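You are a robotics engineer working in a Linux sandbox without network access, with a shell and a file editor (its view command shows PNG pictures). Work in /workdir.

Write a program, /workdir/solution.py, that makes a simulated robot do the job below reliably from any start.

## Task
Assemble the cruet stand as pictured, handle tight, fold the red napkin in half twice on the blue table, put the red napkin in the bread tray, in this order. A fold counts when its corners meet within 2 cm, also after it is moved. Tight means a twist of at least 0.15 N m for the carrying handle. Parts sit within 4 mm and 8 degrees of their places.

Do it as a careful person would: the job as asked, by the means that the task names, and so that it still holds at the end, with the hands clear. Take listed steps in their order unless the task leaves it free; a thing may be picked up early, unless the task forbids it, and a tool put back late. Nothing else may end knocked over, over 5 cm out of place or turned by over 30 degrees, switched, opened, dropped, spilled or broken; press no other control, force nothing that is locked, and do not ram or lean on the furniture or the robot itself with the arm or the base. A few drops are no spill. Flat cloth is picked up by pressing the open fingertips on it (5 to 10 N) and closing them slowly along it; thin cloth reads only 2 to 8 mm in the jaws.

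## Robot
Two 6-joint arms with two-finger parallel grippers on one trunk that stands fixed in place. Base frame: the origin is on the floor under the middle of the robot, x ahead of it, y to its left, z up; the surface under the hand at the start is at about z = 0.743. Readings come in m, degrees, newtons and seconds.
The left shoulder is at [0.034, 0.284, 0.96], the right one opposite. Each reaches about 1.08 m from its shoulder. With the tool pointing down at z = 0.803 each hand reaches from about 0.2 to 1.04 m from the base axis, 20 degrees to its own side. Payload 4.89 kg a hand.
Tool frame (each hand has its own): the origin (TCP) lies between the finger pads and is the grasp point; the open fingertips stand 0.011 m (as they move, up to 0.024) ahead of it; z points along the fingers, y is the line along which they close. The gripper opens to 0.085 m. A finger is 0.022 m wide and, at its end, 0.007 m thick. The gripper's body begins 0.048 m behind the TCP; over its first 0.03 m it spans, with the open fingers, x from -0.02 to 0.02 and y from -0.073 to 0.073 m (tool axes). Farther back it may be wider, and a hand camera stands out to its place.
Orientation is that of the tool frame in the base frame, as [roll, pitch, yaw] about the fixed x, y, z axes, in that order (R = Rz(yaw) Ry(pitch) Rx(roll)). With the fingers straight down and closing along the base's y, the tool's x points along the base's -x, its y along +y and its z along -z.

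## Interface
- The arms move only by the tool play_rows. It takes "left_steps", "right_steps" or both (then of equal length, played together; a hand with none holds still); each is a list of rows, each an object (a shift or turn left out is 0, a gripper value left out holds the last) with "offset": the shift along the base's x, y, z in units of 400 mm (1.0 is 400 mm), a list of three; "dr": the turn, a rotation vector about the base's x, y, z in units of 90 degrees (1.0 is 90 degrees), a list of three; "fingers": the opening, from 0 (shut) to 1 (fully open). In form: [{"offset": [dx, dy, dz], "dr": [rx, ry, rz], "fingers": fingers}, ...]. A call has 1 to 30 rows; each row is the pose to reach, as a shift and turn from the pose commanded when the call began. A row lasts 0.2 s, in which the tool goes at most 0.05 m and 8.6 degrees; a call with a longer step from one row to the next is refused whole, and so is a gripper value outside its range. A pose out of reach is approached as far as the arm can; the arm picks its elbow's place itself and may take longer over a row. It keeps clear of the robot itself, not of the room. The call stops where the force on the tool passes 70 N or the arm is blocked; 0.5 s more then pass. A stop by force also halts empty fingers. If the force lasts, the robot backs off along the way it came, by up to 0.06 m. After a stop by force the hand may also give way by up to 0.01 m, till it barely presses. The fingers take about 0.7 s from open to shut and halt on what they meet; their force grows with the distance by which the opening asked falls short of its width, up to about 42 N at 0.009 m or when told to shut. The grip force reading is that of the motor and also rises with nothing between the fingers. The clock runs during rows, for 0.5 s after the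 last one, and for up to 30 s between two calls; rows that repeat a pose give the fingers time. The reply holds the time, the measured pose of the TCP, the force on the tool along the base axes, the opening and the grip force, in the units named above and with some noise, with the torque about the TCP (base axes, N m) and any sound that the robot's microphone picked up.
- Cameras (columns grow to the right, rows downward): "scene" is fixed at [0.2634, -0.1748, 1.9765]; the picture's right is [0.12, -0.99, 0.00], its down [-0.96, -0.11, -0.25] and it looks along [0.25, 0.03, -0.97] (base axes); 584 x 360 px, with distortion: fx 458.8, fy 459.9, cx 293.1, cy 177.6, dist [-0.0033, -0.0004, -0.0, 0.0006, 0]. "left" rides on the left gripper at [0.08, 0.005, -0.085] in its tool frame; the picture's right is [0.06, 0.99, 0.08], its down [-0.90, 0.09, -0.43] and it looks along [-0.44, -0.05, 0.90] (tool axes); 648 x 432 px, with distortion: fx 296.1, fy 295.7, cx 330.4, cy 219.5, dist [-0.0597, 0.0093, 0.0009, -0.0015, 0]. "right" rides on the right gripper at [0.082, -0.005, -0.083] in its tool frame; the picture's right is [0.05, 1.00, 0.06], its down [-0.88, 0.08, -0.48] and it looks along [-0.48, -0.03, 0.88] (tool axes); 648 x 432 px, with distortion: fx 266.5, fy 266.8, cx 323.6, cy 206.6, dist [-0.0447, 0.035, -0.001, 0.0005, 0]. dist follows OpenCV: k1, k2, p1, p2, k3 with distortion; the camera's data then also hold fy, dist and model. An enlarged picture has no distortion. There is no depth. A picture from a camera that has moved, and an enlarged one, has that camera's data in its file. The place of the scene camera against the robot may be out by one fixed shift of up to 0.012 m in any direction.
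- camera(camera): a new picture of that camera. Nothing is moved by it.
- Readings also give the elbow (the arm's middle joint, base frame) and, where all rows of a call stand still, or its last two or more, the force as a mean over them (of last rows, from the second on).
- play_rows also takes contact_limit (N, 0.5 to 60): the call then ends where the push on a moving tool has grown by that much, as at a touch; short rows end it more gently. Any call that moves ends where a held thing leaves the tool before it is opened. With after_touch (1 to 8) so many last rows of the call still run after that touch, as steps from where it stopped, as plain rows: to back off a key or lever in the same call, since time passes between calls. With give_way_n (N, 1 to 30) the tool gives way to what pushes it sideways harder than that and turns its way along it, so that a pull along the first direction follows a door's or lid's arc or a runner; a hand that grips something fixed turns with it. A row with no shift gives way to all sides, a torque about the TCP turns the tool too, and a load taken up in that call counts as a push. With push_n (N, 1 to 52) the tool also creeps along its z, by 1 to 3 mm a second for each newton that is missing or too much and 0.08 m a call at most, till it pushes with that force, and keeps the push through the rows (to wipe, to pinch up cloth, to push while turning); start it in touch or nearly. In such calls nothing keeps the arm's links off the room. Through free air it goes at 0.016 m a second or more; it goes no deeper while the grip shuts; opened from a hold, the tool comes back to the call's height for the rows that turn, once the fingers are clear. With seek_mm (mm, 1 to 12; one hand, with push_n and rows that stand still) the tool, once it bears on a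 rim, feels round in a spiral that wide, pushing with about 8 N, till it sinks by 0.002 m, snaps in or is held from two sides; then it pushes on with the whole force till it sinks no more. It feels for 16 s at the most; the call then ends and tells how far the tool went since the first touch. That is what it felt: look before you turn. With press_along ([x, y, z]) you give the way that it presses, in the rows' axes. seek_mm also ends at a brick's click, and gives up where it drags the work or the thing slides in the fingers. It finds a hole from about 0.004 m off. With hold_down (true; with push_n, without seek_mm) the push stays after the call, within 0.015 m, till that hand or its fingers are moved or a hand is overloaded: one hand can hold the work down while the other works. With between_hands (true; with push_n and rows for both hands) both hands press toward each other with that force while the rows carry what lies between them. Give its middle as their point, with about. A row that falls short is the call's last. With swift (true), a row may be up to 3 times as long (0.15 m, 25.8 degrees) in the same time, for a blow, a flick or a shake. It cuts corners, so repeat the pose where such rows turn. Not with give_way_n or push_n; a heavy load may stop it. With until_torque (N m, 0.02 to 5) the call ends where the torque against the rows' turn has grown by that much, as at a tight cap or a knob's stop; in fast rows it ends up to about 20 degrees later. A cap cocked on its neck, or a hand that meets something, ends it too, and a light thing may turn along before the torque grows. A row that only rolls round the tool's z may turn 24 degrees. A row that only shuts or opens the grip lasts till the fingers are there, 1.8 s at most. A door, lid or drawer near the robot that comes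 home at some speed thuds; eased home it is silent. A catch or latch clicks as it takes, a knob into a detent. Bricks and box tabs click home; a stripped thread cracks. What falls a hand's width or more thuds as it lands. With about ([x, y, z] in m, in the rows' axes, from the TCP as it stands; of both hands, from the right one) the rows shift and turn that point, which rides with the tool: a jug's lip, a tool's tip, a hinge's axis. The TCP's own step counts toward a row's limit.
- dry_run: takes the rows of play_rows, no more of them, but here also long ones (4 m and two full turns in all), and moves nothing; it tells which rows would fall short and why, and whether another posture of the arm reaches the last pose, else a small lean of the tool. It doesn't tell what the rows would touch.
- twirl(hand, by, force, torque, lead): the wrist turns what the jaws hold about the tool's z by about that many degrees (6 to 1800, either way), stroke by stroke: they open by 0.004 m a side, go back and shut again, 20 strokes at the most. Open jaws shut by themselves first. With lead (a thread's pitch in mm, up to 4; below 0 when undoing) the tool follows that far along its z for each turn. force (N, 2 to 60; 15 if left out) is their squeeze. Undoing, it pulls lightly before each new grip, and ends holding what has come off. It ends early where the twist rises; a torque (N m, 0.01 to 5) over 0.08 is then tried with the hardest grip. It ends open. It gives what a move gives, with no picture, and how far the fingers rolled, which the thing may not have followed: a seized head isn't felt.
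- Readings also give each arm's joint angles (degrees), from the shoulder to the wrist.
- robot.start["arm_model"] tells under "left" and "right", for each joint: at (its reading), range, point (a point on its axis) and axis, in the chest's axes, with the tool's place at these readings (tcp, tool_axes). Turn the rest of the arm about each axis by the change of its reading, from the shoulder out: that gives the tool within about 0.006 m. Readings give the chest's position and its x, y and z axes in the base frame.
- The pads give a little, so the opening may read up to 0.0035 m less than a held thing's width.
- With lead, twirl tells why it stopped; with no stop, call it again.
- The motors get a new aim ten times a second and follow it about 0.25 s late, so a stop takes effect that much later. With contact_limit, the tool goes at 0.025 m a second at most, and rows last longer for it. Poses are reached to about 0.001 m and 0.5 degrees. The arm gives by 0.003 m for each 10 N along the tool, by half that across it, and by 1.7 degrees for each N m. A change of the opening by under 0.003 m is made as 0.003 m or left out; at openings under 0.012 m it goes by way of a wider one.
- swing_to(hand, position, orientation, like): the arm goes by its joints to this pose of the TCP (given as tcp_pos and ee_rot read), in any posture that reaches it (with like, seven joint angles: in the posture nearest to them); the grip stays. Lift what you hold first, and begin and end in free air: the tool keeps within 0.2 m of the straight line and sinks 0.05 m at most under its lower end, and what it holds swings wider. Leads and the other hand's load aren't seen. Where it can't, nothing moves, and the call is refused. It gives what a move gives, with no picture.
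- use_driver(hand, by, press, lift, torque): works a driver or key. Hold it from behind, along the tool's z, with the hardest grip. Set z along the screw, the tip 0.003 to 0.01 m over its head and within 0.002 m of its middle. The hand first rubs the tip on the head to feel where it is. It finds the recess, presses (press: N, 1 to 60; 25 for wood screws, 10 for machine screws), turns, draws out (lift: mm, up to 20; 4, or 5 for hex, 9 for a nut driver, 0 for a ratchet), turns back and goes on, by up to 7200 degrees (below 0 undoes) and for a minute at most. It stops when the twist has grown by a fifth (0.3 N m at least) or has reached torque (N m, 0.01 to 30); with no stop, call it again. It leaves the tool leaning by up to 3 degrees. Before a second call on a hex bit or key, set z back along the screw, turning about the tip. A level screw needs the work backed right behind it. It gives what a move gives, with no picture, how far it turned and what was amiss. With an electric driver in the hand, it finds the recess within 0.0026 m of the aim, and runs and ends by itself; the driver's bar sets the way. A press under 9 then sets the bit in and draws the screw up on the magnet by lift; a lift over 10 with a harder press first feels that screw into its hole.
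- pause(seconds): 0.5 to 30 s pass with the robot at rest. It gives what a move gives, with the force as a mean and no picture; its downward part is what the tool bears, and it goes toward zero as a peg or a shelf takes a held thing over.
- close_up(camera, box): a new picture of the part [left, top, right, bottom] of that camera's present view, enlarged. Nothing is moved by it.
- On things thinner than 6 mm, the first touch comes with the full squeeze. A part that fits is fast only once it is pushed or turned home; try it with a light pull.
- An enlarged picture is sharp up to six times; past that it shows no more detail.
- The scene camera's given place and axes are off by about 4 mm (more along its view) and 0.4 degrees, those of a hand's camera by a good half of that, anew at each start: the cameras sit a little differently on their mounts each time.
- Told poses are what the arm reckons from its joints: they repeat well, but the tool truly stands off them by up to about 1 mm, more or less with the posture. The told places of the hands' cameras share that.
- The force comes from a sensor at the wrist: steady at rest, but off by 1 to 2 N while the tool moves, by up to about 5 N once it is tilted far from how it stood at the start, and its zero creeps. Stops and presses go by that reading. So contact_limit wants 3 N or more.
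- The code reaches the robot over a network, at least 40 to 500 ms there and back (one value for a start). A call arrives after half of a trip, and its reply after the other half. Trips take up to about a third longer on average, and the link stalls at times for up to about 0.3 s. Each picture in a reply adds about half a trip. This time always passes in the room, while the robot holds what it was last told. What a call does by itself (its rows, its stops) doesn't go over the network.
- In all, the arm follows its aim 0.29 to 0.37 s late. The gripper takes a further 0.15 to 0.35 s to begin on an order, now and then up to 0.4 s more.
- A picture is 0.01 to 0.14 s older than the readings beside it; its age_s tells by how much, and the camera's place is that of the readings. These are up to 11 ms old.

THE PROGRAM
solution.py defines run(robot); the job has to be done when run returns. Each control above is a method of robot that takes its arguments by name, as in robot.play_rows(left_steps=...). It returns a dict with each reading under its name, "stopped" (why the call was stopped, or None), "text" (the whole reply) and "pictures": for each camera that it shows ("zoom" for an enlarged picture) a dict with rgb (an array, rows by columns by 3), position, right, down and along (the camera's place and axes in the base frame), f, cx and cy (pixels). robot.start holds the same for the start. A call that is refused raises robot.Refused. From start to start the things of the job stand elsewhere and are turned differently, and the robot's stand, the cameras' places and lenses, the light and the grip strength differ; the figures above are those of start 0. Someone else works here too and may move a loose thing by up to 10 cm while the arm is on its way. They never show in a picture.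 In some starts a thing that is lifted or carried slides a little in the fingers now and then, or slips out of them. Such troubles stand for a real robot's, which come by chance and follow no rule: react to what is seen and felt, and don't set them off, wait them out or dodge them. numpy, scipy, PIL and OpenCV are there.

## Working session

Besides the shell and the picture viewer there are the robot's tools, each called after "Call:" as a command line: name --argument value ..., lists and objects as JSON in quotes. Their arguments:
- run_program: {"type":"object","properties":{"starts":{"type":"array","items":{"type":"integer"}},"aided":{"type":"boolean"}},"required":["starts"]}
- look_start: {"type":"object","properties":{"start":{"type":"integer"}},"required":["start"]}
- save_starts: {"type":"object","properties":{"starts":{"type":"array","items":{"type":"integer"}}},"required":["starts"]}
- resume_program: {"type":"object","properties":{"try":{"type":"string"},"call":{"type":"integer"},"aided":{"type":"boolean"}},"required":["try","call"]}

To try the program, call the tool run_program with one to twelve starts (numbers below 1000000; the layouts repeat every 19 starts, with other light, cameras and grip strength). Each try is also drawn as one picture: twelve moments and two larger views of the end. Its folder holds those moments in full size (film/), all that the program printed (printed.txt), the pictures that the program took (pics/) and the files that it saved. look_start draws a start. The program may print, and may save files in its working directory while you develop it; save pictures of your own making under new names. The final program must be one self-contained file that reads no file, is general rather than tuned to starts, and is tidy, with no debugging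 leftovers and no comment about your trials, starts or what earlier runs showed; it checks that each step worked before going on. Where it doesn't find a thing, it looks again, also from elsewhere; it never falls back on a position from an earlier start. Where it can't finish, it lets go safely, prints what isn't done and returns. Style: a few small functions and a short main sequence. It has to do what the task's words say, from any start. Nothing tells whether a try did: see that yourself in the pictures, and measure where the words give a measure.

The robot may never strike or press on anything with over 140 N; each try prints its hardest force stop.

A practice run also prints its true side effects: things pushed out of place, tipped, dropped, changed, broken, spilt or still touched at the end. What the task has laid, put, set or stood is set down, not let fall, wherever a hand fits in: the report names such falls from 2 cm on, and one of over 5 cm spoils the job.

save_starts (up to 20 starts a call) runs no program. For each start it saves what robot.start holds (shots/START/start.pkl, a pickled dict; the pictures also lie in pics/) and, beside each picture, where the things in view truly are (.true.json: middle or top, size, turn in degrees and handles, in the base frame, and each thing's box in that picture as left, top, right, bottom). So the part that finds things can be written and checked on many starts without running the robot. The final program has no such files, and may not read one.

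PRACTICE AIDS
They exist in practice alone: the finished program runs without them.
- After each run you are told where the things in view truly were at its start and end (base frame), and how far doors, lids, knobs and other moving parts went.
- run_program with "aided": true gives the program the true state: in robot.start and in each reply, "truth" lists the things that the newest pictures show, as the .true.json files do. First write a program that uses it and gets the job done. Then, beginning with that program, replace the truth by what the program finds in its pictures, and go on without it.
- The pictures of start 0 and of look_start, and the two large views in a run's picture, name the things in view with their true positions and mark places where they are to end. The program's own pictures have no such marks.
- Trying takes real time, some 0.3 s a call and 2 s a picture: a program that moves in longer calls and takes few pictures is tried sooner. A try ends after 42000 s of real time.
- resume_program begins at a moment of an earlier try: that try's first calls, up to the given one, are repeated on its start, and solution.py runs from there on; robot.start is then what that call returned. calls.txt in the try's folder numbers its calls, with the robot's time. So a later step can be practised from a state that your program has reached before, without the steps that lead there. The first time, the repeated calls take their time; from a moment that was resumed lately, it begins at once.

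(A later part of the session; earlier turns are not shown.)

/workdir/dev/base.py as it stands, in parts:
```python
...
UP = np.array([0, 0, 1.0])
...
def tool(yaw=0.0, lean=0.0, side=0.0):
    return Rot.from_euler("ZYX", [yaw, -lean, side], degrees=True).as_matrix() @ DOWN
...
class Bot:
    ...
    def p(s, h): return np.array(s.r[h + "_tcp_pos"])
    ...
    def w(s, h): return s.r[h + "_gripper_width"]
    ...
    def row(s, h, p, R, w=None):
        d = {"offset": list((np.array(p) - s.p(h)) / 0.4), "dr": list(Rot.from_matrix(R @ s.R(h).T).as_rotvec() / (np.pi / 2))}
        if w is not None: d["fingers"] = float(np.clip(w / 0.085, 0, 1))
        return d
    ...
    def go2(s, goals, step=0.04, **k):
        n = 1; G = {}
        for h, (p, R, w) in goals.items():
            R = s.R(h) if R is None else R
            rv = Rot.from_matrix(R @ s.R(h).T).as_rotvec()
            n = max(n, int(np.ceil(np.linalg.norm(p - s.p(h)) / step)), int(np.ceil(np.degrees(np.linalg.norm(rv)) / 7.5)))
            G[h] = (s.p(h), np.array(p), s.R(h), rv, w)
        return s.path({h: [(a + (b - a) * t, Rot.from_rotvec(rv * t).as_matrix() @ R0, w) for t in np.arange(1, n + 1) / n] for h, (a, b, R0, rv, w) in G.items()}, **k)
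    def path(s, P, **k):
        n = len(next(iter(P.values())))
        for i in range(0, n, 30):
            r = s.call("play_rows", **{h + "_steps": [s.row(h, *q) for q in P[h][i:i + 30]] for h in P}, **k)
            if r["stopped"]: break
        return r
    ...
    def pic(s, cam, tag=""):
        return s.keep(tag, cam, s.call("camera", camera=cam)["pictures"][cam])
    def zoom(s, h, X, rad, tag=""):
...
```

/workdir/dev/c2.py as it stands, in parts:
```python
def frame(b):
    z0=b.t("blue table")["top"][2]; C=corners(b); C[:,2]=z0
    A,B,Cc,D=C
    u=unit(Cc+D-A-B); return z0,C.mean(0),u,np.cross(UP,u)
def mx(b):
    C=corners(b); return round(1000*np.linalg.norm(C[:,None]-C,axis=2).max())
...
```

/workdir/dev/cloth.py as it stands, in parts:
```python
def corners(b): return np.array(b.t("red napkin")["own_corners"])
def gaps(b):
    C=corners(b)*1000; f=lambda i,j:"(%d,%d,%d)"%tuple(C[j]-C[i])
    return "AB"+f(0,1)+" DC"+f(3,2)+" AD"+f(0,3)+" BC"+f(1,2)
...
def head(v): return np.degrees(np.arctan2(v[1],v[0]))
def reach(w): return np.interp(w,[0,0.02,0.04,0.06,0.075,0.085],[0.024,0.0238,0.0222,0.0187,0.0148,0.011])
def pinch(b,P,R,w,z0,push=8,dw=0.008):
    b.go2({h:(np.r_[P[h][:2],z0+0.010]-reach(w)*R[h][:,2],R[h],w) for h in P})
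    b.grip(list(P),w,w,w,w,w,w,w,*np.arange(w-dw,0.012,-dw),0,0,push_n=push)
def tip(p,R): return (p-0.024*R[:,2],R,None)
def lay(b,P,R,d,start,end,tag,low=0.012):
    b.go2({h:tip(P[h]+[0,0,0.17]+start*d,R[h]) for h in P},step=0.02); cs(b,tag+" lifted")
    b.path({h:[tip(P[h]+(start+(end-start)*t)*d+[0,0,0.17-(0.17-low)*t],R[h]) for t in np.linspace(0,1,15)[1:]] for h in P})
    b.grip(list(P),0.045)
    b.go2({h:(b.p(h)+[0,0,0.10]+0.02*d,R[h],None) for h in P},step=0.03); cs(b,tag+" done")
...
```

View /workdir/v/a.jpg

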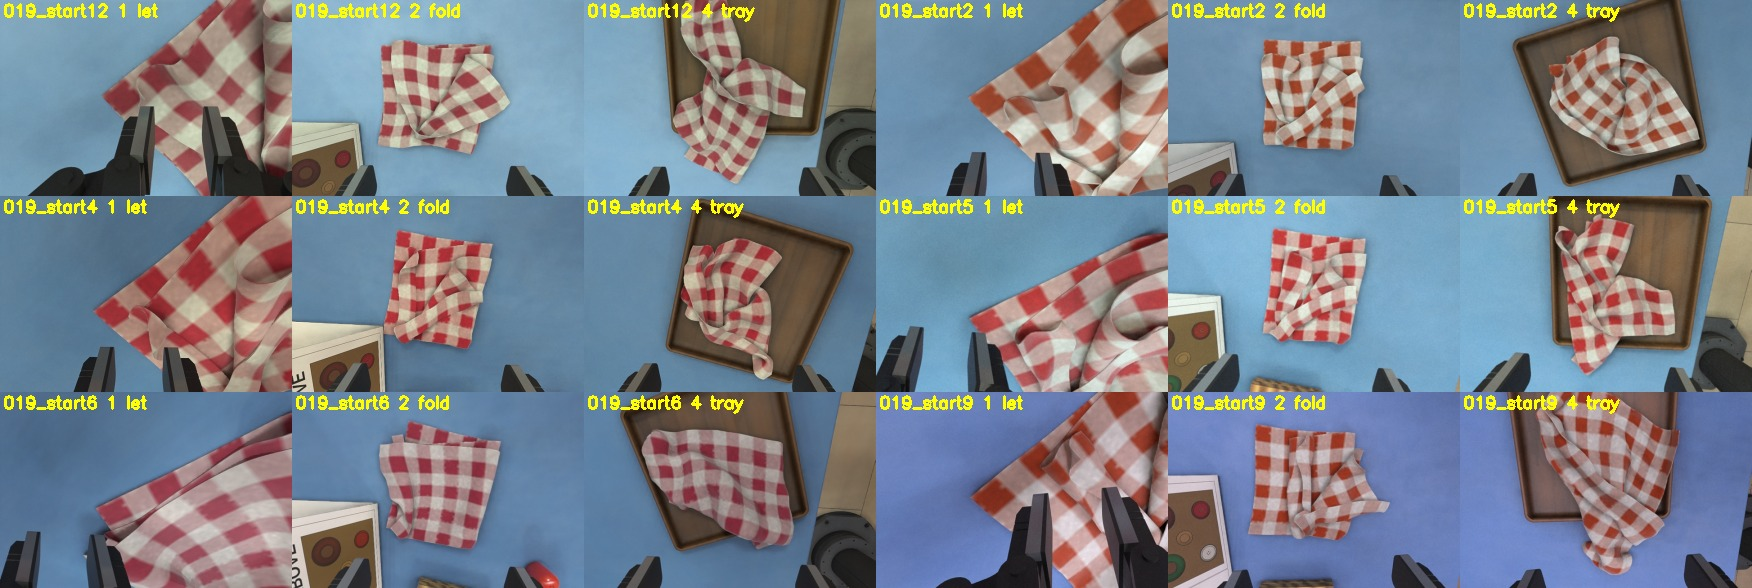

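```bash
cd /workdir; cat > dev/c3.py <<'E'
H=("left","right"); SG={"left":1,"right":-1}
def Rz(a): return Rot.from_euler("z",a,degrees=True).as_matrix()
def table(b):
    t=b.t("blue table"); u=Rz(t["yaw"]+90)[:,0]; v=np.cross(UP,u)
    return np.array(t["top"])-t["size"][1]/2*u,u,v
def st4(b,tag,K=None):
    e,u,v=table(b); C=corners(b); K=e+((C[0]-e)@v)*v if K is None else K
    print(tag,b.r["t"],str(np.round((C-K)@np.array([u,v,UP]).T*1000).astype(int).tolist()).replace(" ",""),"max",mx(b),b.w("left"),b.w("right"),(b.r["stopped"] or "")[:150])
def slant(h,u,th,ln): return Rz(head(u))@Rot.from_euler("y",-th,degrees=True).as_matrix()@tool(-90*SG[h],ln)
def f1(b,over,yc=None,inset=0.02,w=0.04):
    z0,c,u,v=frame(b); A,B,Cc,D=corners(b)*[1,1,0]+[0,0,z0]
    P={"left":(A+B)/2+(0.01+inset)*u,"right":(D+Cc)/2+(0.01-inset)*u}
    ln=np.degrees(np.arcsin(np.clip((np.linalg.norm(P["right"][:2]+0.03*v[:2]-[0.06,-0.42])-0.89)/0.265,0,1)))
    R={"left":tool(head(u),0),"right":tool(head(u),ln)}
    b.go2({h:(P[h]+[0,0,0.22]+0.12*SG[h]*v-0.03*R[h][:,2],R[h],w) for h in P}); b.pic("right"); b.log.pop()
    b.go2({h:(P[h]+[0,0,0.06]-0.03*R[h][:,2],R[h],w) for h in P})
    pinch(b,P,R,w,z0,7,0.01)
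    e,u2,v2=table(b); yc=np.clip(0,c[1]-0.06,c[1]+0.06)
    n=e+(yc-e[1])/v2[1]*v2+(0.01+inset-over)*u2+0.075*v2; u3=Rz(2)@u2
    Q={"left":n,"right":n+np.linalg.norm(P["left"]-P["right"])*u3}; R2={h:Rz(head(u3)-head(u))@R[h] for h in H}
    b.go2({h:tip(P[h]+[0,0,0.17],R[h]) for h in H},step=0.02)
    lay(b,Q,R2,v2,-0.185,0,"f1"); st4(b,"f1")
def scoop(b,K,th,ln,gap=0.008,ins=0.02,w=0.055):
    e,u,v=table(b); R={h:slant(h,u,th,ln) for h in H}
    n=np.cos(np.radians(th))*u+np.sin(np.radians(th))*UP
    T={h:e+((K[h]-e)@v-SG[h]*ins)*v-gap*u for h in H}
    at=lambda h,x,z,w:(T[h]+x*u+z*UP+n*w/2-reach(w)*R[h][:,2],R[h],w)
    b.go2({h:at(h,-0.04,0.06,w) for h in H})
    if b.r["stopped"]: st4(b,"over")
    b.path({h:[at(h,x,z,w) for x,z in ((-0.04,0.03),(-0.04,0),(-0.035,-0.025),(-0.02,-0.032),(0,-0.032),(0,-0.032))] for h in H})
    if b.r["stopped"]: st4(b,"under")
    b.zoom("right",T["right"],0.05,"under")
    b.path({h:[at(h,x,z,w) for x,z in ((0,-0.024),(-0.002,-0.016),(-0.002,-0.008),(0,-0.002),(0.003,0.003))]+[at(h,0.004,0.004,x) for x in (0.045,0.035,0.025,0.015,0,0,0,0)] for h in H})
    st4(b,"scooped"); b.zoom("right",T["right"],0.05,"held")
    return {h:b.p(h)+0.024*b.R(h)[:,2] for h in H}
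E
cat > dev/e8.py <<'E'
def cs(b,tag):
    if b.r["stopped"]: print(tag,gaps(b),b.r["stopped"])
def main(b):
    b.pic("scene"); b.log.pop(); e,u,v=table(b)
    b.go2({h:(np.array([0.45,0.2*SG[h],e[2]+0.25]),slant(h,u,20,30),None) for h in H})
    for x in (0.35,0.41):
      for y in (-0.13,0.02):
        for th,ln in ((45,20),(45,40),(60,20),(60,40),(75,30),(75,50)):
            G={h:tip(np.array([x,y+0.06*SG[h],e[2]-0.01]),slant(h,u,th,ln)) for h in H}
            r=b.robot.dry_run(**{h+"_steps":[b.row(h,*G[h])] for h in H}); print(x,y,th,ln,r["text"].split("\nt:")[0][:170].replace("\n"," | "))
    f1(b,0.028)
    k=corners(b)[:2].mean(0); K={"right":k,"left":k+0.157*v}
    b.go2({h:(K[h]+0.1*SG[h]*v+[0,0,0.2],slant(h,u,20,30),0.055) for h in H})
    G=scoop(b,K,55,35)
    b.go2({h:tip(G[h]+0.08*u+0.1*UP,slant(h,u,20,35)) for h in H},step=0.015); st4(b,"up",b.p("right")+0.024*b.R("right")[:,2])
    b.zoom("scene",b.t("red napkin")["centre"],0.15); b.pic("left"); b.pic("right")
E
cat dev/base.py dev/ids.py dev/cloth.py dev/c2.py dev/c3.py dev/e8.py > solution.py; python -c "import solution"
```

```text
(no output)
```

Call:
run_program --starts '[2]' --aided true

```text
start 2: the program crashed; ended at 40 s after 39 calls; force stops 0; side effects: none; picture: runs/020_start2/film.png
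truly, at the start (base frame, m): cruet stand middle [0.687, 0.37, 0.769], turned -83.0 degrees; oil cruet middle [0.705, 0.52, 0.798], turned 128.0 degrees; vinegar cruet middle [0.489, 0.51, 0.798], turned 34.0 degrees; salt pot middle [0.565, 0.426, 0.776], turned -132.0 degrees; paprika pot middle [0.548, 0.283, 0.776], turned 109.0 degrees; cork stopper middle [0.488, 0.265, 0.761], turned 48.0 degrees; cork stopper middle [0.562, 0.523, 0.761], turned 104.0 degrees; carrying handle middle [0.631, 0.531, 0.814], turned -127.0 degrees; red napkin middle [0.599, 0.043, 0.75], its own corners [[0.414, 0.189, 0.75], [0.454, -0.131, 0.75], [0.775, -0.097, 0.75], [0.735, 0.223, 0.75]], 100% lying open; blue table top [0.686, 0.08, 0.749], turned -87.0 degrees; bread tray inside top [0.628, -0.26, 0.754], turned -73.0 degrees; bread tray middle [0.628, -0.26, 0.762], turned -73.0 degrees
truly, at the end (base frame, m): cruet stand middle [0.687, 0.37, 0.769], turned -83.0 degrees; oil cruet middle [0.705, 0.52, 0.798], turned 128.0 degrees; vinegar cruet middle [0.489, 0.51, 0.798], turned 34.0 degrees; salt pot middle [0.565, 0.426, 0.776], turned -132.0 degrees; paprika pot middle [0.548, 0.283, 0.776], turned 109.0 degrees; cork stopper middle [0.488, 0.265, 0.761], turned 48.0 degrees; cork stopper middle [0.562, 0.523, 0.761], turned 104.0 degrees; carrying handle middle [0.631, 0.531, 0.814], turned -127.0 degrees; red napkin middle [0.531, 0.023, 0.751], its own corners [[0.368, -0.065, 0.748], [0.375, -0.069, 0.751], [0.697, -0.043, 0.751], [0.689, -0.037, 0.75]], 53% lying open; blue table top [0.686, 0.08, 0.749], turned -87.0 degrees; bread tray inside top [0.628, -0.26, 0.754], turned -73.0 degrees; bread tray middle [0.628, -0.26, 0.762], turned -73.0 degrees
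 its end (1 is at the shoulder); short by 0.042 m and 7.0 degrees; another posture of the arm reaches the last pose) | r
0.41 0.02 45 20 left hand would fall short: row 1 (row 1: the arm would meet the robot's body; short by 0.017 m and 2.0 degrees; no clear posture reaches the last pose from here; it does
0.41 0.02 45 40 left hand would fall short: row 1 (row 1: the arm would meet the robot's body; short by 0.028 m and 3.0 degrees; no clear posture reaches the last pose from here; it does
0.41 0.02 60 20 left hand would fall short: row 1 (row 1: the arm would meet the robot's body; short by 0.061 m and 9.0 degrees; no clear posture reaches the last pose from here; it does
0.41 0.02 60 40 left hand would fall short: row 1 (row 1: the arm would meet the robot's body; short by 0.09 m and 13.0 degrees; another posture of the arm reaches the last pose) | right h
0.41 0.02 75 30 left hand would fall short: row 1 (row 1: the arm would meet the robot's body; short by 0.1 m and 20.0 degrees; no clear posture reaches the last pose from here; it does 
0.41 0.02 75 50 left hand would fall short: row 1 (row 1: the arm would meet the robot's body; short by 0.127 m and 26.0 degrees; another posture of the arm reaches the last pose) | right 
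f1 35.2 [[-28,0,-1],[-21,-4,2],[302,5,2],[294,11,1]] max 330 0.0452 0.0447 
Traceback (most recent call last):
  File "solution.py", line 84, in run
    try: main(b)
         ~~~~^^^
  File "solution.py", line 215, in main
    G=scoop(b,K,55,35)
  File "solution.py", line 196, in scoop
    b.path({h:[at(h,x,z,w) for x,z in ((-0.04,0.03),(-0.04,0),(-0.035,-0.025),(-0.02,-0.032),(0,-0.032),(0,-0.032))] for h in H})
    ~~~~~~^^^^^^^^^^^^^^^^^^^^^^^^^^^^^^^^^^^^^^^^^^^^^^^^^^^^^^^^^^^^^^^^^^^^^^^^^^^^^^^^^^^^^^^^^^^^^^^^^^^^^^^^^^^^^^^^^^^^^^^
  File "solution.py", line 57, in path
    r = s.call("play_rows", **{h + "_steps": [s.row(h, *q) for q in P[h][i:i + 30]] for h in P}, **k)
  File "solution.py", line 33, in call
    r = getattr(s.robot, name)(**k); s.note(r); return r
Refused: row 1 steps farther than a row can; nothing moved
```

```bash
cd /workdir; sed -e 's/hand would fall short: row 1 (row 1://g' -e 's/the arm would meet/meet/' runs/020_start2/printed.txt | cut -c1-150 | head -19; ls runs/020_start2/film
```

```text
0.35 -0.13 45 20 left  meet the robot's body; short by 0.019 m and 1.0 degrees; no clear posture reaches the last pose from here; it does
0.35 -0.13 45 40 left  meet the robot's body; short by 0.066 m and 4.0 degrees; no clear posture reaches the last pose from here; it does
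0.35 -0.13 60 20 left  meet the robot's body; short by 0.082 m and 9.0 degrees; no clear posture reaches the last pose from here; it does
0.35 -0.13 60 40 left  meet the robot's body; short by 0.106 m and 11.0 degrees; no clear posture reaches the last pose from here; it doe
0.35 -0.13 75 30 left  meet the robot's body; short by 0.134 m and 20.0 degrees; no clear posture reaches the last pose from here) | right 
0.35 -0.13 75 50 left  meet the robot's body; short by 0.139 m and 22.0 degrees; no clear posture reaches the last pose from here; it doe
0.35 0.02 45 20 left  meet the robot's body; short by 0.02 m and 2.0 degrees; no clear posture reaches the last pose from here; it does 
0.35 0.02 45 40 left  meet the robot's body; short by 0.16 m and 15.0 degrees; another posture of the arm reaches the last pose) | right h
0.35 0.02 60 20 left  meet the robot's body; short by 0.078 m and 11.0 degrees; no clear posture reaches the last pose from here; it doe
0.35 0.02 60 40 left  meet the robot's body; short by 0.186 m and 26.0 degrees; no clear posture reaches the last pose from here; it doe
0.35 0.02 75 30 left  meet the robot's body; short by 0.201 m and 36.0 degrees; no clear posture reaches the last pose from here; it doe
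0.35 0.02 75 50 left  meet the robot's body; short by 0.206 m and 40.0 degrees; no clear posture reaches the last pose from here; it doe
0.41 -0.13 45 20 left  meet the robot's body; short by 0.014 m and 1.0 degrees; no clear posture reaches the last pose from here; it does
0.41 -0.13 45 40 left  meet the robot's body; short by 0.018 m and 1.0 degrees; no clear posture reaches the last pose from here; it does
0.41 -0.13 60 20 left  meet the robot's body; short by 0.076 m and 8.0 degrees; no clear posture reaches the last pose from here; it does
0.41 -0.13 60 40 left  meet the robot's body; short by 0.082 m and 9.0 degrees; no clear posture reaches the last pose from here; it does
0.41 -0.13 75 30 left  meet the robot's body; short by 0.121 m and 18.0 degrees; no clear posture reaches the last pose from here; it doe
0.41 -0.13 75 50 left  joint 4 at its end (1 is at the shoulder); short by 0.042 m and 7.0 degrees; another posture of the arm reaches the last pose) 
0.41 0.02 45 20 left  meet the robot's body; short by 0.017 m and 2.0 degrees; no clear posture reaches the last pose from here; it does
00_0s.png
01_0s.png
02_0s.png
03_5s.png
04_11s.png
05_11s.png
06_23s.png
07_23s.png
08_32s.png
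09_39s.png
10_39s.png
11_40s.png
```

View /workdir/runs/020_start2/film.png

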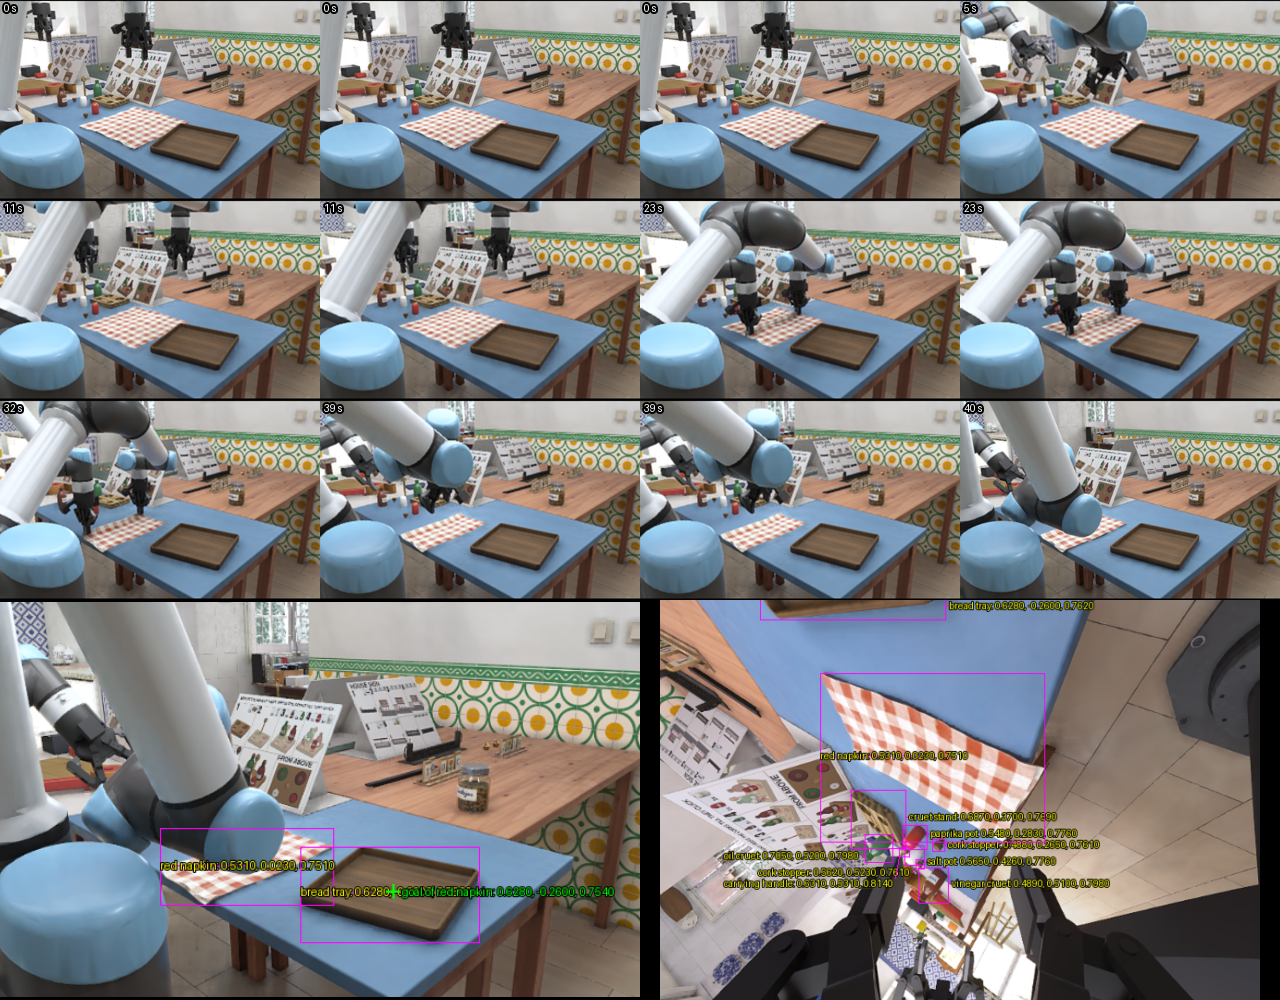

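```bash
cd /workdir; cat >> dev/c3.py <<'E'
def side(h,u,Y,P): return Rz(head(u)-SG[h]*Y)@Rot.from_euler("y",P-90,degrees=True).as_matrix()@tool(-90*SG[h])
E
cat > dev/e9.py <<'E'
import re
def main(b):
    b.pic("scene"); b.log.pop(); e,u,v=table(b); u=np.array([1.,0,0]); z0=0.731
    b.go2({h:(np.array([0.5,0.16*SG[h],z0+0.25]),side(h,u,60,55),0.05) for h in H})
    print(b.r["left_joint angles"],b.r["right_joint angles"])
    def test(h,p,R):
        t=b.robot.dry_run(**{h+"_steps":[b.row(h,*tip(np.array(p),R))]})["text"]
        m=re.search(r"short by ([\d.]+)",t)
        return "  ." if not m else ("b" if "body" in t else "j" if "joint " in t.split("short by")[0] else "o" if "other" in t.split("short by")[0] else "r")+"%02d"%min(99,round(float(m.group(1))*100))
    for x in (0.365,0.43):
      for y in (0.08,-0.02,-0.08,-0.14,-0.21):
        print(x,y," | ".join(" ".join(test("right",[x,y,z0-0.01],side("right",u,Y,P)) for Y in (45,55,65,75,85)) for P in (25,35,45)))
    for p in ((0.79,-0.34),(0.70,-0.41),(0.6,-0.44),(0.37,0.14),(0.37,0.06),(0.43,-0.08)):
        print("L",p," | ".join(" ".join(test("left",[*p,z0+0.02],side("left",u,Y,P)) for Y in (35,50,65,80)) for P in (35,45,55,65)))
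E
cat dev/base.py dev/ids.py dev/cloth.py dev/c2.py dev/c3.py dev/e9.py > solution.py; python -c "import solution"; grep -h "bread tray" -r shots/{7,10,18,1}/pics/*.true.json | head
```

```text
{"time_s": 0.0, "things": [{"name": "cruet stand", "centre": [0.879, 0.213, 0.77], "size": [0.173, 0.143, 0.041], "yaw": -95.0, "tilt": 0, "foot_top_z": [0.75, 0.791], "box": [266, 291, 358, 355]}, {"name": "oil cruet", "centre": [0.639, 0.426, 0.802], "size": [0.051, 0.051, 0.104], "yaw": 56.0, "tilt": 0, "foot_top_z": [0.75, 0.854], "box": [408, 191, 464, 240]}, {"name": "vinegar cruet", "centre": [0.648, 0.195, 0.802], "size": [0.051, 0.051, 0.104], "yaw": -62.0, "tilt": 0, "foot_top_z": [0.75, 0.854], "box": [269, 206, 306, 260]}, {"name": "salt pot", "centre": [0.686, 0.3, 0.779], "size": [0.036, 0.036, 0.057], "yaw": 144.0, "tilt": 0, "foot_top_z": [0.75, 0.807], "box": [342, 226, 367, 258]}, {"name": "paprika pot", "centre": [0.71, 0.382, 0.779], "size": [0.036, 0.036, 0.057], "yaw": 122.0, "tilt": 0, "foot_top_z": [0.75, 0.807], "box": [387, 234, 415, 265]}, {"name": "cork stopper", "centre": [0.809, 0.386, 0.762], "size": [0.023, 0.023, 0.025], "yaw": -115.0, "tilt": 0, "foot_top_z": [0.75, 0.775], "box": [391, 282, 404, 297]}, {"name": "cork stopper", "centre": [0.77, 0.244, 0.762], "size": [0.023, 0.023, 0.025], "yaw": 107.0, "tilt": 0, "foot_top_z": [0.75, 0.775], "box": [318, 272, 330, 288]}, {"name": "carrying handle", "centre": [0.859, 0.344, 0.819], "size": [0.029, 0.029, 0.138], "yaw": -97.0, "tilt": 0, "foot_top_z": [0.75, 0.888], "box": [368, 300, 402, 373]}, {"name": "red napkin", "centre": [0.798, -0.083, 0.75], "corners": [[0.628, 0.081, 0.75], [0.635, -0.242, 0.75], [0.959, -0.241, 0.75], [0.951, 0.082, 0.75]], "top_z": 0.752, "own_corners": [[0.628, 0.081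, 0.75], [0.635, -0.242, 0.75], [0.959, -0.241, 0.75], [0.951, 0.082, 0.75]], "lies_open": 1.0, "box": [18, 214, 257, 367]}, {"name": "blue table", "top": [0.879, -0.045, 0.75], "size": [1.01, 0.595], "yaw": -91.0}, {"name": "bread tray inside", "top": [0.845, -0.403, 0.755], "size": [0.195, 0.195], "yaw": -75.0}]}
{"time_s": 0.0, "things": [{"name": "cruet stand", "centre": [0.879, 0.213, 0.77], "size": [0.173, 0.143, 0.041], "yaw": -95.0, "tilt": 0, "foot_top_z": [0.75, 0.791], "box": [476, 284, 563, 339]}, {"name": "oil cruet", "centre": [0.639, 0.426, 0.802], "size": [0.051, 0.051, 0.104], "yaw": 56.0, "tilt": 0, "foot_top_z": [0.75, 0.854], "box": [661, 226, 682, 255]}, {"name": "vinegar cruet", "centre": [0.648, 0.195, 0.802], "size": [0.051, 0.051, 0.104], "yaw": -62.0, "tilt": 0, "foot_top_z": [0.75, 0.854], "box": [528, 217, 603, 271]}, {"name": "salt pot", "centre": [0.686, 0.3, 0.779], "size": [0.036, 0.036, 0.057], "yaw": 144.0, "tilt": 0, "foot_top_z": [0.75, 0.807], "box": [589, 243, 625, 274]}, {"name": "paprika pot", "centre": [0.71, 0.382, 0.779], "size": [0.036, 0.036, 0.057], "yaw": 122.0, "tilt": 0, "foot_top_z": [0.75, 0.807], "box": [618, 257, 668, 289]}, {"name": "cork stopper", "centre": [0.809, 0.386, 0.762], "size": [0.023, 0.023, 0.025], "yaw": -115.0, "tilt": 0, "foot_top_z": [0.75, 0.775], "box": [590, 295, 610, 310]}, {"name": "cork stopper", "centre": [0.77, 0.244, 0.762], "size": [0.023, 0.023, 0.025], "yaw": 107.0, "tilt": 0, "foot_top_z": [0.75, 0.775], "box": [533, 276, 551, 290]}, {"name": "carrying handle", "centre": [0.859, 0.344, 0.819], "size": [0.029, 0.029, 0.138], "yaw": -97.0, "tilt": 0, "foot_top_z": [0.75, 0.888], "box": [555, 306, 632, 379]}, {"name": "red napkin", "centre": [0.798, -0.083, 0.75], "corners": [[0.628, 0.081,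 0.75], [0.635, -0.242, 0.75], [0.959, -0.241, 0.75], [0.951, 0.082, 0.75]], "top_z": 0.752, "own_corners": [[0.628, 0.081, 0.75], [0.635, -0.242, 0.75], [0.959, -0.241, 0.75], [0.951, 0.082, 0.75]], "lies_open": 1.0, "box": [312, 203, 489, 327]}, {"name": "blue table", "top": [0.879, -0.045, 0.75], "size": [1.01, 0.595], "yaw": -91.0}, {"name": "bread tray inside", "top": [0.845, -0.403, 0.755], "size": [0.195, 0.195], "yaw": -75.0}]}
{"time_s": 0.0, "things": [{"name": "cruet stand", "centre": [0.879, 0.213, 0.77], "size": [0.173, 0.143, 0.041], "yaw": -95.0, "tilt": 0, "foot_top_z": [0.75, 0.791], "box": [208, 95, 283, 163]}, {"name": "oil cruet", "centre": [0.639, 0.426, 0.802], "size": [0.051, 0.051, 0.104], "yaw": 56.0, "tilt": 0, "foot_top_z": [0.75, 0.854], "box": [136, 142, 149, 165]}, {"name": "vinegar cruet", "centre": [0.648, 0.195, 0.802], "size": [0.051, 0.051, 0.104], "yaw": -62.0, "tilt": 0, "foot_top_z": [0.75, 0.854], "box": [191, 176, 214, 202]}, {"name": "salt pot", "centre": [0.686, 0.3, 0.779], "size": [0.036, 0.036, 0.057], "yaw": 144.0, "tilt": 0, "foot_top_z": [0.75, 0.807], "box": [174, 153, 189, 171]}, {"name": "paprika pot", "centre": [0.71, 0.382, 0.779], "size": [0.036, 0.036, 0.057], "yaw": 122.0, "tilt": 0, "foot_top_z": [0.75, 0.807], "box": [157, 133, 173, 152]}, {"name": "cork stopper", "centre": [0.809, 0.386, 0.762], "size": [0.023, 0.023, 0.025], "yaw": -115.0, "tilt": 0, "foot_top_z": [0.75, 0.775], "box": [181, 114, 189, 122]}, {"name": "cork stopper", "centre": [0.77, 0.244, 0.762], "size": [0.023, 0.023, 0.025], "yaw": 107.0, "tilt": 0, "foot_top_z": [0.75, 0.775], "box": [211, 147, 219, 155]}, {"name": "carrying handle", "centre": [0.859, 0.344, 0.819], "size": [0.029, 0.029, 0.138], "yaw": -97.0, "tilt": 0, "foot_top_z": [0.75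, 0.888], "box": [194, 87, 212, 119]}, {"name": "red napkin", "centre": [0.798, -0.083, 0.75], "corners": [[0.628, 0.081, 0.75], [0.635, -0.242, 0.75], [0.959, -0.241, 0.75], [0.951, 0.082, 0.75]], "top_z": 0.752, "own_corners": [[0.628, 0.081, 0.75], [0.635, -0.242, 0.75], [0.959, -0.241, 0.75], [0.951, 0.082, 0.75]], "lies_open": 1.0, "box": [233, 132, 392, 281]}, {"name": "blue table", "top": [0.879, -0.045, 0.75], "size": [1.01, 0.595], "yaw": -91.0}, {"name": "bread tray inside", "top": [0.845, -0.403, 0.755], "size": [0.195, 0.195], "yaw": -75.0}]}
{"time_s": 0.0, "things": [{"name": "cruet stand", "centre": [0.787, 0.09, 0.765], "size": [0.151, 0.124, 0.036], "yaw": -83.0, "tilt": 0, "foot_top_z": [0.747, 0.783], "box": [142, 220, 257, 293]}, {"name": "oil cruet", "centre": [0.813, 0.236, 0.792], "size": [0.044, 0.044, 0.091], "yaw": -108.0, "tilt": 0, "foot_top_z": [0.747, 0.838], "box": [277, 265, 309, 322]}, {"name": "vinegar cruet", "centre": [0.586, 0.244, 0.792], "size": [0.044, 0.044, 0.091], "yaw": -155.0, "tilt": 0, "foot_top_z": [0.747, 0.838], "box": [289, 118, 329, 164]}, {"name": "salt pot", "centre": [0.575, 0.057, 0.772], "size": [0.031, 0.031, 0.05], "yaw": -123.0, "tilt": 0, "foot_top_z": [0.747, 0.797], "box": [132, 101, 177, 132]}, {"name": "paprika pot", "centre": [0.668, 0.27, 0.772], "size": [0.031, 0.031, 0.05], "yaw": 120.0, "tilt": 0, "foot_top_z": [0.747, 0.797], "box": [312, 187, 337, 220]}, {"name": "cork stopper", "centre": [0.699, 0.197, 0.758], "size": [0.02, 0.02, 0.022], "yaw": 141.0, "tilt": 0, "foot_top_z": [0.747, 0.769], "box": [264, 208, 279, 224]}, {"name": "cork stopper", "centre": [0.606, 0.289, 0.758], "size": [0.02, 0.02, 0.022], "yaw": -169.0, "tilt": 0, "foot_top_z": [0.747, 0.769], "box": [337, 149, 353, 167]}, {"name":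 "carrying handle", "centre": [0.855, 0.285, 0.808], "size": [0.025, 0.025, 0.121], "yaw": -105.0, "tilt": 0, "foot_top_z": [0.747, 0.868], "box": [310, 292, 329, 363]}, {"name": "red napkin", "centre": [0.64, -0.206, 0.748], "corners": [[0.492, -0.022, 0.748], [0.459, -0.343, 0.748], [0.78, -0.383, 0.748], [0.813, -0.062, 0.748]], "top_z": 0.749, "own_corners": [[0.492, -0.022, 0.748], [0.459, -0.343, 0.748], [0.78, -0.383, 0.748], [0.813, -0.062, 0.748]], "lies_open": 1.0, "box": [-46, 10, 121, 259]}, {"name": "blue table", "top": [0.745, -0.177, 0.747], "size": [1.01, 0.595], "yaw": -95.0}, {"name": "bread tray inside", "top": [0.689, -0.528, 0.752], "size": [0.212, 0.212], "yaw": -93.0}, {"name": "tumbler", "centre": [0.635, 0.494, 0.793], "size": [0.08, 0.078, 0.092], "yaw": -5.0, "tilt": 0, "foot_top_z": [0.747, 0.839], "box": [464, 166, 574, 253]}, {"name": "red tape gun", "centre": [0.756, 0.45, 0.776], "size": [0.307, 0.125, 0.058], "yaw": 57.0, "tilt": 0, "foot_top_z": [0.747, 0.805], "handles": [[0.719, 0.362, 0.776]], "box": [350, 212, 510, 353]}]}
{"time_s": 0.0, "things": [{"name": "cruet stand", "centre": [0.787, 0.09, 0.765], "size": [0.151, 0.124, 0.036], "yaw": -83.0, "tilt": 0, "foot_top_z": [0.747, 0.783], "box": [423, 216, 519, 286]}, {"name": "oil cruet", "centre": [0.813, 0.236, 0.792], "size": [0.044, 0.044, 0.091], "yaw": -108.0, "tilt": 0, "foot_top_z": [0.747, 0.838], "box": [524, 246, 582, 296]}, {"name": "vinegar cruet", "centre": [0.586, 0.244, 0.792], "size": [0.044, 0.044, 0.091], "yaw": -155.0, "tilt": 0, "foot_top_z": [0.747, 0.838], "box": [573, 122, 661, 166]}, {"name": "salt pot", "centre": [0.575, 0.057, 0.772], "size": [0.031, 0.031, 0.05], "yaw": -123.0, "tilt": 0, "foot_top_z": [0.747, 0.797], "box": [461, 127, 500, 157]}, {"name":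 "paprika pot", "centre": [0.668, 0.27, 0.772], "size": [0.031, 0.031, 0.05], "yaw": 120.0, "tilt": 0, "foot_top_z": [0.747, 0.797], "box": [573, 176, 617, 205]}, {"name": "cork stopper", "centre": [0.699, 0.197, 0.758], "size": [0.02, 0.02, 0.022], "yaw": 141.0, "tilt": 0, "foot_top_z": [0.747, 0.769], "box": [531, 201, 550, 216]}, {"name": "cork stopper", "centre": [0.606, 0.289, 0.758], "size": [0.02, 0.02, 0.022], "yaw": -169.0, "tilt": 0, "foot_top_z": [0.747, 0.769]}, {"name": "carrying handle", "centre": [0.855, 0.285, 0.808], "size": [0.025, 0.025, 0.121], "yaw": -105.0, "tilt": 0, "foot_top_z": [0.747, 0.868], "box": [575, 292, 612, 324]}, {"name": "red napkin", "centre": [0.64, -0.206, 0.748], "corners": [[0.492, -0.022, 0.748], [0.459, -0.343, 0.748], [0.78, -0.383, 0.748], [0.813, -0.062, 0.748]], "top_z": 0.749, "own_corners": [[0.492, -0.022, 0.748], [0.459, -0.343, 0.748], [0.78, -0.383, 0.748], [0.813, -0.062, 0.748]], "lies_open": 1.0, "box": [155, 61, 428, 279]}, {"name": "blue table", "top": [0.745, -0.177, 0.747], "size": [1.01, 0.595], "yaw": -95.0}, {"name": "bread tray inside", "top": [0.689, -0.528, 0.752], "size": [0.212, 0.212], "yaw": -93.0}, {"name": "tumbler", "centre": [0.635, 0.494, 0.793], "size": [0.08, 0.078, 0.092], "yaw": -5.0, "tilt": 0, "foot_top_z": [0.747, 0.839]}, {"name": "red tape gun", "centre": [0.756, 0.45, 0.776], "size": [0.307, 0.125, 0.058], "yaw": 57.0, "tilt": 0, "foot_top_z": [0.747, 0.805], "handles": [[0.719, 0.362, 0.776]], "box": [607, 193, 661, 272]}]}
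{"time_s": 0.0, "things": [{"name": "cruet stand", "centre": [0.787, 0.09, 0.765], "size": [0.151, 0.124, 0.036], "yaw": -83.0, "tilt": 0, "foot_top_z": [0.747, 0.783], "box": [200, 103, 256, 147]}, {"name": "oil cruet", "centre": [0.813, 0.236, 0.792], "size": [0.044, 0.044, 0.091], "yaw": -108.0, "tilt": 0, "foot_top_z": [0.747, 0.838], "box": [169, 94, 189, 119]}, {"name": "vinegar cruet", "centre": [0.586, 0.244, 0.792], "size": [0.044, 0.044, 0.091], "yaw": -155.0, "tilt": 0, "foot_top_z": [0.747, 0.838], "box": [147, 172, 169, 194]}, {"name": "salt pot", "centre": [0.575, 0.057, 0.772], "size": [0.031, 0.031, 0.05], "yaw": -123.0, "tilt": 0, "foot_top_z": [0.747, 0.797], "box": [220, 189, 234, 205]}, {"name": "paprika pot", "centre": [0.668, 0.27, 0.772], "size": [0.031, 0.031, 0.05], "yaw": 120.0, "tilt": 0, "foot_top_z": [0.747, 0.797], "box": [149, 148, 164, 162]}, {"name": "cork stopper", "centre": [0.699, 0.197, 0.758], "size": [0.02, 0.02, 0.022], "yaw": 141.0, "tilt": 0, "foot_top_z": [0.747, 0.769], "box": [181, 144, 189, 152]}, {"name": "cork stopper", "centre": [0.606, 0.289, 0.758], "size": [0.02, 0.02, 0.022], "yaw": -169.0, "tilt": 0, "foot_top_z": [0.747, 0.769], "box": [141, 172, 149, 180]}, {"name": "carrying handle", "centre": [0.855, 0.285, 0.808], "size": [0.025, 0.025, 0.121], "yaw": -105.0, "tilt": 0, "foot_top_z": [0.747, 0.868], "box": [152, 73, 170, 101]}, {"name": "red napkin", "centre": [0.64, -0.206, 0.748], "corners": [[0.492, -0.022, 0.748], [0.459, -0.343, 0.748], [0.78, -0.383, 0.748], [0.813, -0.062, 0.748]], "top_z": 0.749, "own_corners": [[0.492, -0.022, 0.748], [0.459, -0.343, 0.748], [0.78, -0.383, 0.748], [0.813, -0.062, 0.748]], "lies_open": 1.0, "box": [252, 123, 396, 260]}, {"name": "blue table", "top": [0.745, -0.177, 0.747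], "size": [1.01, 0.595], "yaw": -95.0}, {"name": "bread tray inside", "top": [0.689, -0.528, 0.752], "size": [0.212, 0.212], "yaw": -93.0}, {"name": "tumbler", "centre": [0.635, 0.494, 0.793], "size": [0.08, 0.078, 0.092], "yaw": -5.0, "tilt": 0, "foot_top_z": [0.747, 0.839], "box": [68, 139, 88, 171]}, {"name": "red tape gun", "centre": [0.756, 0.45, 0.776], "size": [0.307, 0.125, 0.058], "yaw": 57.0, "tilt": 0, "foot_top_z": [0.747, 0.805], "handles": [[0.719, 0.362, 0.776]]}]}
{"time_s": 0.0, "things": [{"name": "cruet stand", "centre": [0.811, 0.261, 0.753], "size": [0.15, 0.123, 0.036], "yaw": 86.0, "tilt": 0, "foot_top_z": [0.735, 0.771], "box": [92, 358, 163, 380]}, {"name": "oil cruet", "centre": [0.925, 0.454, 0.78], "size": [0.044, 0.044, 0.09], "yaw": 138.0, "tilt": 0, "foot_top_z": [0.735, 0.825], "box": [232, 400, 257, 444]}, {"name": "vinegar cruet", "centre": [0.784, 0.437, 0.78], "size": [0.044, 0.044, 0.09], "yaw": -35.0, "tilt": 0, "foot_top_z": [0.735, 0.825], "box": [216, 367, 238, 403]}, {"name": "salt pot", "centre": [0.624, 0.268, 0.76], "size": [0.031, 0.031, 0.05], "yaw": -4.0, "tilt": 0, "foot_top_z": [0.735, 0.785], "box": [87, 306, 123, 338]}, {"name": "paprika pot", "centre": [0.706, 0.268, 0.76], "size": [0.031, 0.031, 0.05], "yaw": 50.0, "tilt": 0, "foot_top_z": [0.735, 0.785], "box": [108, 338, 140, 369]}, {"name": "cork stopper", "centre": [0.693, 0.35, 0.746], "size": [0.02, 0.02, 0.022], "yaw": -9.0, "tilt": 0, "foot_top_z": [0.735, 0.757], "box": [160, 335, 174, 350]}, {"name": "cork stopper", "centre": [0.614, 0.385, 0.746], "size": [0.02, 0.02, 0.022], "yaw": 142.0, "tilt": 0, "foot_top_z": [0.735, 0.757], "box": [165, 303, 180, 318]}, {"name": "carrying handle", "centre": [0.801, 0.39, 0.795], "size": [0.025, 0.025, 0.12], "yaw": -80.0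, "tilt": 0, "foot_top_z": [0.735, 0.855]}, {"name": "red napkin", "centre": [0.792, -0.049, 0.736], "corners": [[0.617, -0.193, 0.736], [0.938, -0.22, 0.736], [0.958, 0.103, 0.736], [0.637, 0.129, 0.736]], "top_z": 0.741, "own_corners": [[0.637, 0.129, 0.736], [0.617, -0.193, 0.736], [0.938, -0.22, 0.736], [0.958, 0.103, 0.736]], "lies_open": 1.0, "box": [-11, 322, 77, 430]}, {"name": "blue table", "top": [0.878, -0.014, 0.736], "size": [1.01, 0.595], "yaw": -91.0}, {"name": "bread tray inside", "top": [0.799, -0.356, 0.74], "size": [0.21, 0.21], "yaw": -115.0}, {"name": "syrup bottle", "centre": [0.633, 0.662, 0.801], "size": [0.05, 0.05, 0.131], "yaw": 96.0, "tilt": 0, "foot_top_z": [0.735, 0.867], "box": [319, 299, 352, 386]}]}
{"time_s": 0.0, "things": [{"name": "cruet stand", "centre": [0.811, 0.261, 0.753], "size": [0.15, 0.123, 0.036], "yaw": 86.0, "tilt": 0, "foot_top_z": [0.735, 0.771], "box": [475, 262, 564, 315]}, {"name": "oil cruet", "centre": [0.925, 0.454, 0.78], "size": [0.044, 0.044, 0.09], "yaw": 138.0, "tilt": 0, "foot_top_z": [0.735, 0.825], "box": [566, 313, 625, 358]}, {"name": "vinegar cruet", "centre": [0.784, 0.437, 0.78], "size": [0.044, 0.044, 0.09], "yaw": -35.0, "tilt": 0, "foot_top_z": [0.735, 0.825], "box": [581, 264, 651, 306]}, {"name": "salt pot", "centre": [0.624, 0.268, 0.76], "size": [0.031, 0.031, 0.05], "yaw": -4.0, "tilt": 0, "foot_top_z": [0.735, 0.785], "box": [534, 200, 569, 222]}, {"name": "paprika pot", "centre": [0.706, 0.268, 0.76], "size": [0.031, 0.031, 0.05], "yaw": 50.0, "tilt": 0, "foot_top_z": [0.735, 0.785], "box": [522, 238, 554, 261]}, {"name": "cork stopper", "centre": [0.693, 0.35, 0.746], "size": [0.02, 0.02, 0.022], "yaw": -9.0, "tilt": 0, "foot_top_z": [0.735, 0.757], "box": [565, 235, 583, 246]}, {"name": "cork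 stopper", "centre": [0.614, 0.385, 0.746], "size": [0.02, 0.02, 0.022], "yaw": 142.0, "tilt": 0, "foot_top_z": [0.735, 0.757], "box": [597, 197, 617, 209]}, {"name": "carrying handle", "centre": [0.801, 0.39, 0.795], "size": [0.025, 0.025, 0.12], "yaw": -80.0, "tilt": 0, "foot_top_z": [0.735, 0.855], "box": [562, 275, 640, 325]}, {"name": "red napkin", "centre": [0.792, -0.049, 0.736], "corners": [[0.617, -0.193, 0.736], [0.938, -0.22, 0.736], [0.958, 0.103, 0.736], [0.637, 0.129, 0.736]], "top_z": 0.741, "own_corners": [[0.637, 0.129, 0.736], [0.617, -0.193, 0.736], [0.938, -0.22, 0.736], [0.958, 0.103, 0.736]], "lies_open": 1.0, "box": [299, 211, 473, 343]}, {"name": "blue table", "top": [0.878, -0.014, 0.736], "size": [1.01, 0.595], "yaw": -91.0}, {"name": "bread tray inside", "top": [0.799, -0.356, 0.74], "size": [0.21, 0.21], "yaw": -115.0}, {"name": "syrup bottle", "centre": [0.633, 0.662, 0.801], "size": [0.05, 0.05, 0.131], "yaw": 96.0, "tilt": 0, "foot_top_z": [0.735, 0.867]}]}
{"time_s": 0.0, "things": [{"name": "cruet stand", "centre": [0.811, 0.261, 0.753], "size": [0.15, 0.123, 0.036], "yaw": 86.0, "tilt": 0, "foot_top_z": [0.735, 0.771], "box": [158, 135, 221, 188]}, {"name": "oil cruet", "centre": [0.925, 0.454, 0.78], "size": [0.044, 0.044, 0.09], "yaw": 138.0, "tilt": 0, "foot_top_z": [0.735, 0.825], "box": [120, 100, 141, 125]}, {"name": "vinegar cruet", "centre": [0.784, 0.437, 0.78], "size": [0.044, 0.044, 0.09], "yaw": -35.0, "tilt": 0, "foot_top_z": [0.735, 0.825], "box": [114, 149, 136, 171]}, {"name": "salt pot", "centre": [0.624, 0.268, 0.76], "size": [0.031, 0.031, 0.05], "yaw": -4.0, "tilt": 0, "foot_top_z": [0.735, 0.785], "box": [167, 217, 181, 232]}, {"name": "paprika pot", "centre": [0.706, 0.268, 0.76], "size": [0.031, 0.031, 0.05], "yaw":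 50.0, "tilt": 0, "foot_top_z": [0.735, 0.785], "box": [173, 188, 187, 203]}, {"name": "cork stopper", "centre": [0.693, 0.35, 0.746], "size": [0.02, 0.02, 0.022], "yaw": -9.0, "tilt": 0, "foot_top_z": [0.735, 0.757], "box": [146, 193, 154, 200]}, {"name": "cork stopper", "centre": [0.614, 0.385, 0.746], "size": [0.02, 0.02, 0.022], "yaw": 142.0, "tilt": 0, "foot_top_z": [0.735, 0.757], "box": [127, 219, 136, 228]}, {"name": "carrying handle", "centre": [0.801, 0.39, 0.795], "size": [0.025, 0.025, 0.12], "yaw": -80.0, "tilt": 0, "foot_top_z": [0.735, 0.855], "box": [129, 141, 150, 164]}, {"name": "red napkin", "centre": [0.792, -0.049, 0.736], "corners": [[0.617, -0.193, 0.736], [0.938, -0.22, 0.736], [0.958, 0.103, 0.736], [0.637, 0.129, 0.736]], "top_z": 0.741, "own_corners": [[0.637, 0.129, 0.736], [0.617, -0.193, 0.736], [0.938, -0.22, 0.736], [0.958, 0.103, 0.736]], "lies_open": 1.0, "box": [227, 121, 364, 243]}, {"name": "blue table", "top": [0.878, -0.014, 0.736], "size": [1.01, 0.595], "yaw": -91.0}, {"name": "bread tray inside", "top": [0.799, -0.356, 0.74], "size": [0.21, 0.21], "yaw": -115.0}, {"name": "syrup bottle", "centre": [0.633, 0.662, 0.801], "size": [0.05, 0.05, 0.131], "yaw": 96.0, "tilt": 0, "foot_top_z": [0.735, 0.867], "box": [8, 187, 47, 214]}]}
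{"time_s": 0.0, "things": [{"name": "cruet stand", "centre": [0.857, 0.208, 0.753], "size": [0.157, 0.13, 0.037], "yaw": -96.0, "tilt": 0, "foot_top_z": [0.735, 0.772]}, {"name": "oil cruet", "centre": [0.894, 0.345, 0.782], "size": [0.046, 0.046, 0.094], "yaw": 122.0, "tilt": 0, "foot_top_z": [0.735, 0.829], "box": [197, 391, 203, 403]}, {"name": "vinegar cruet", "centre": [0.723, 0.259, 0.782], "size": [0.046, 0.046, 0.094], "yaw": 52.0, "tilt": 0, "foot_top_z": [0.735, 0.829], "box": [110, 335, 150, 358]}, {"name": "salt pot", "centre": [0.661, 0.138, 0.761], "size": [0.032, 0.032, 0.052], "yaw": 50.0, "tilt": 0, "foot_top_z": [0.735, 0.787], "box": [38, 311, 82, 343]}, {"name": "paprika pot", "centre": [0.645, 0.358, 0.761], "size": [0.032, 0.032, 0.052], "yaw": -146.0, "tilt": 0, "foot_top_z": [0.735, 0.787], "box": [154, 311, 183, 339]}, {"name": "cork stopper", "centre": [0.733, 0.132, 0.746], "size": [0.021, 0.021, 0.023], "yaw": 115.0, "tilt": 0, "foot_top_z": [0.735, 0.757], "box": [68, 340, 87, 355]}, {"name": "cork stopper", "centre": [0.585, 0.222, 0.746], "size": [0.021, 0.021, 0.023], "yaw": -66.0, "tilt": 0, "foot_top_z": [0.735, 0.757], "box": [85, 286, 105, 301]}, {"name": "carrying handle", "centre": [0.817, 0.378, 0.798], "size": [0.027, 0.027, 0.126], "yaw": -111.0, "tilt": 0, "foot_top_z": [0.735, 0.86], "box": [195, 378, 206, 391]}, {"name": "red napkin", "centre": [0.766, -0.105, 0.735], "corners": [[0.603, 0.066, 0.735], [0.597, -0.256, 0.735], [0.92, -0.269, 0.735], [0.926, 0.054, 0.735]], "top_z": 0.737, "own_corners": [[0.603, 0.066, 0.735], [0.597, -0.256, 0.735], [0.92, -0.269, 0.735], [0.926, 0.054, 0.735]], "lies_open": 1.0, "box": [-3, 293, 58, 400]}, {"name": "blue table", "top": [0.85, -0.074, 0.735], "size": [1.01, 0.595], "yaw": -92.0},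 {"name": "bread tray inside", "top": [0.709, -0.395, 0.74], "size": [0.199, 0.199], "yaw": -107.0}, {"name": "red tape gun", "centre": [0.727, 0.619, 0.764], "size": [0.307, 0.125, 0.058], "yaw": 23.0, "tilt": 0, "foot_top_z": [0.735, 0.793], "handles": [[0.647, 0.567, 0.764]], "box": [258, 307, 344, 430]}]}
```

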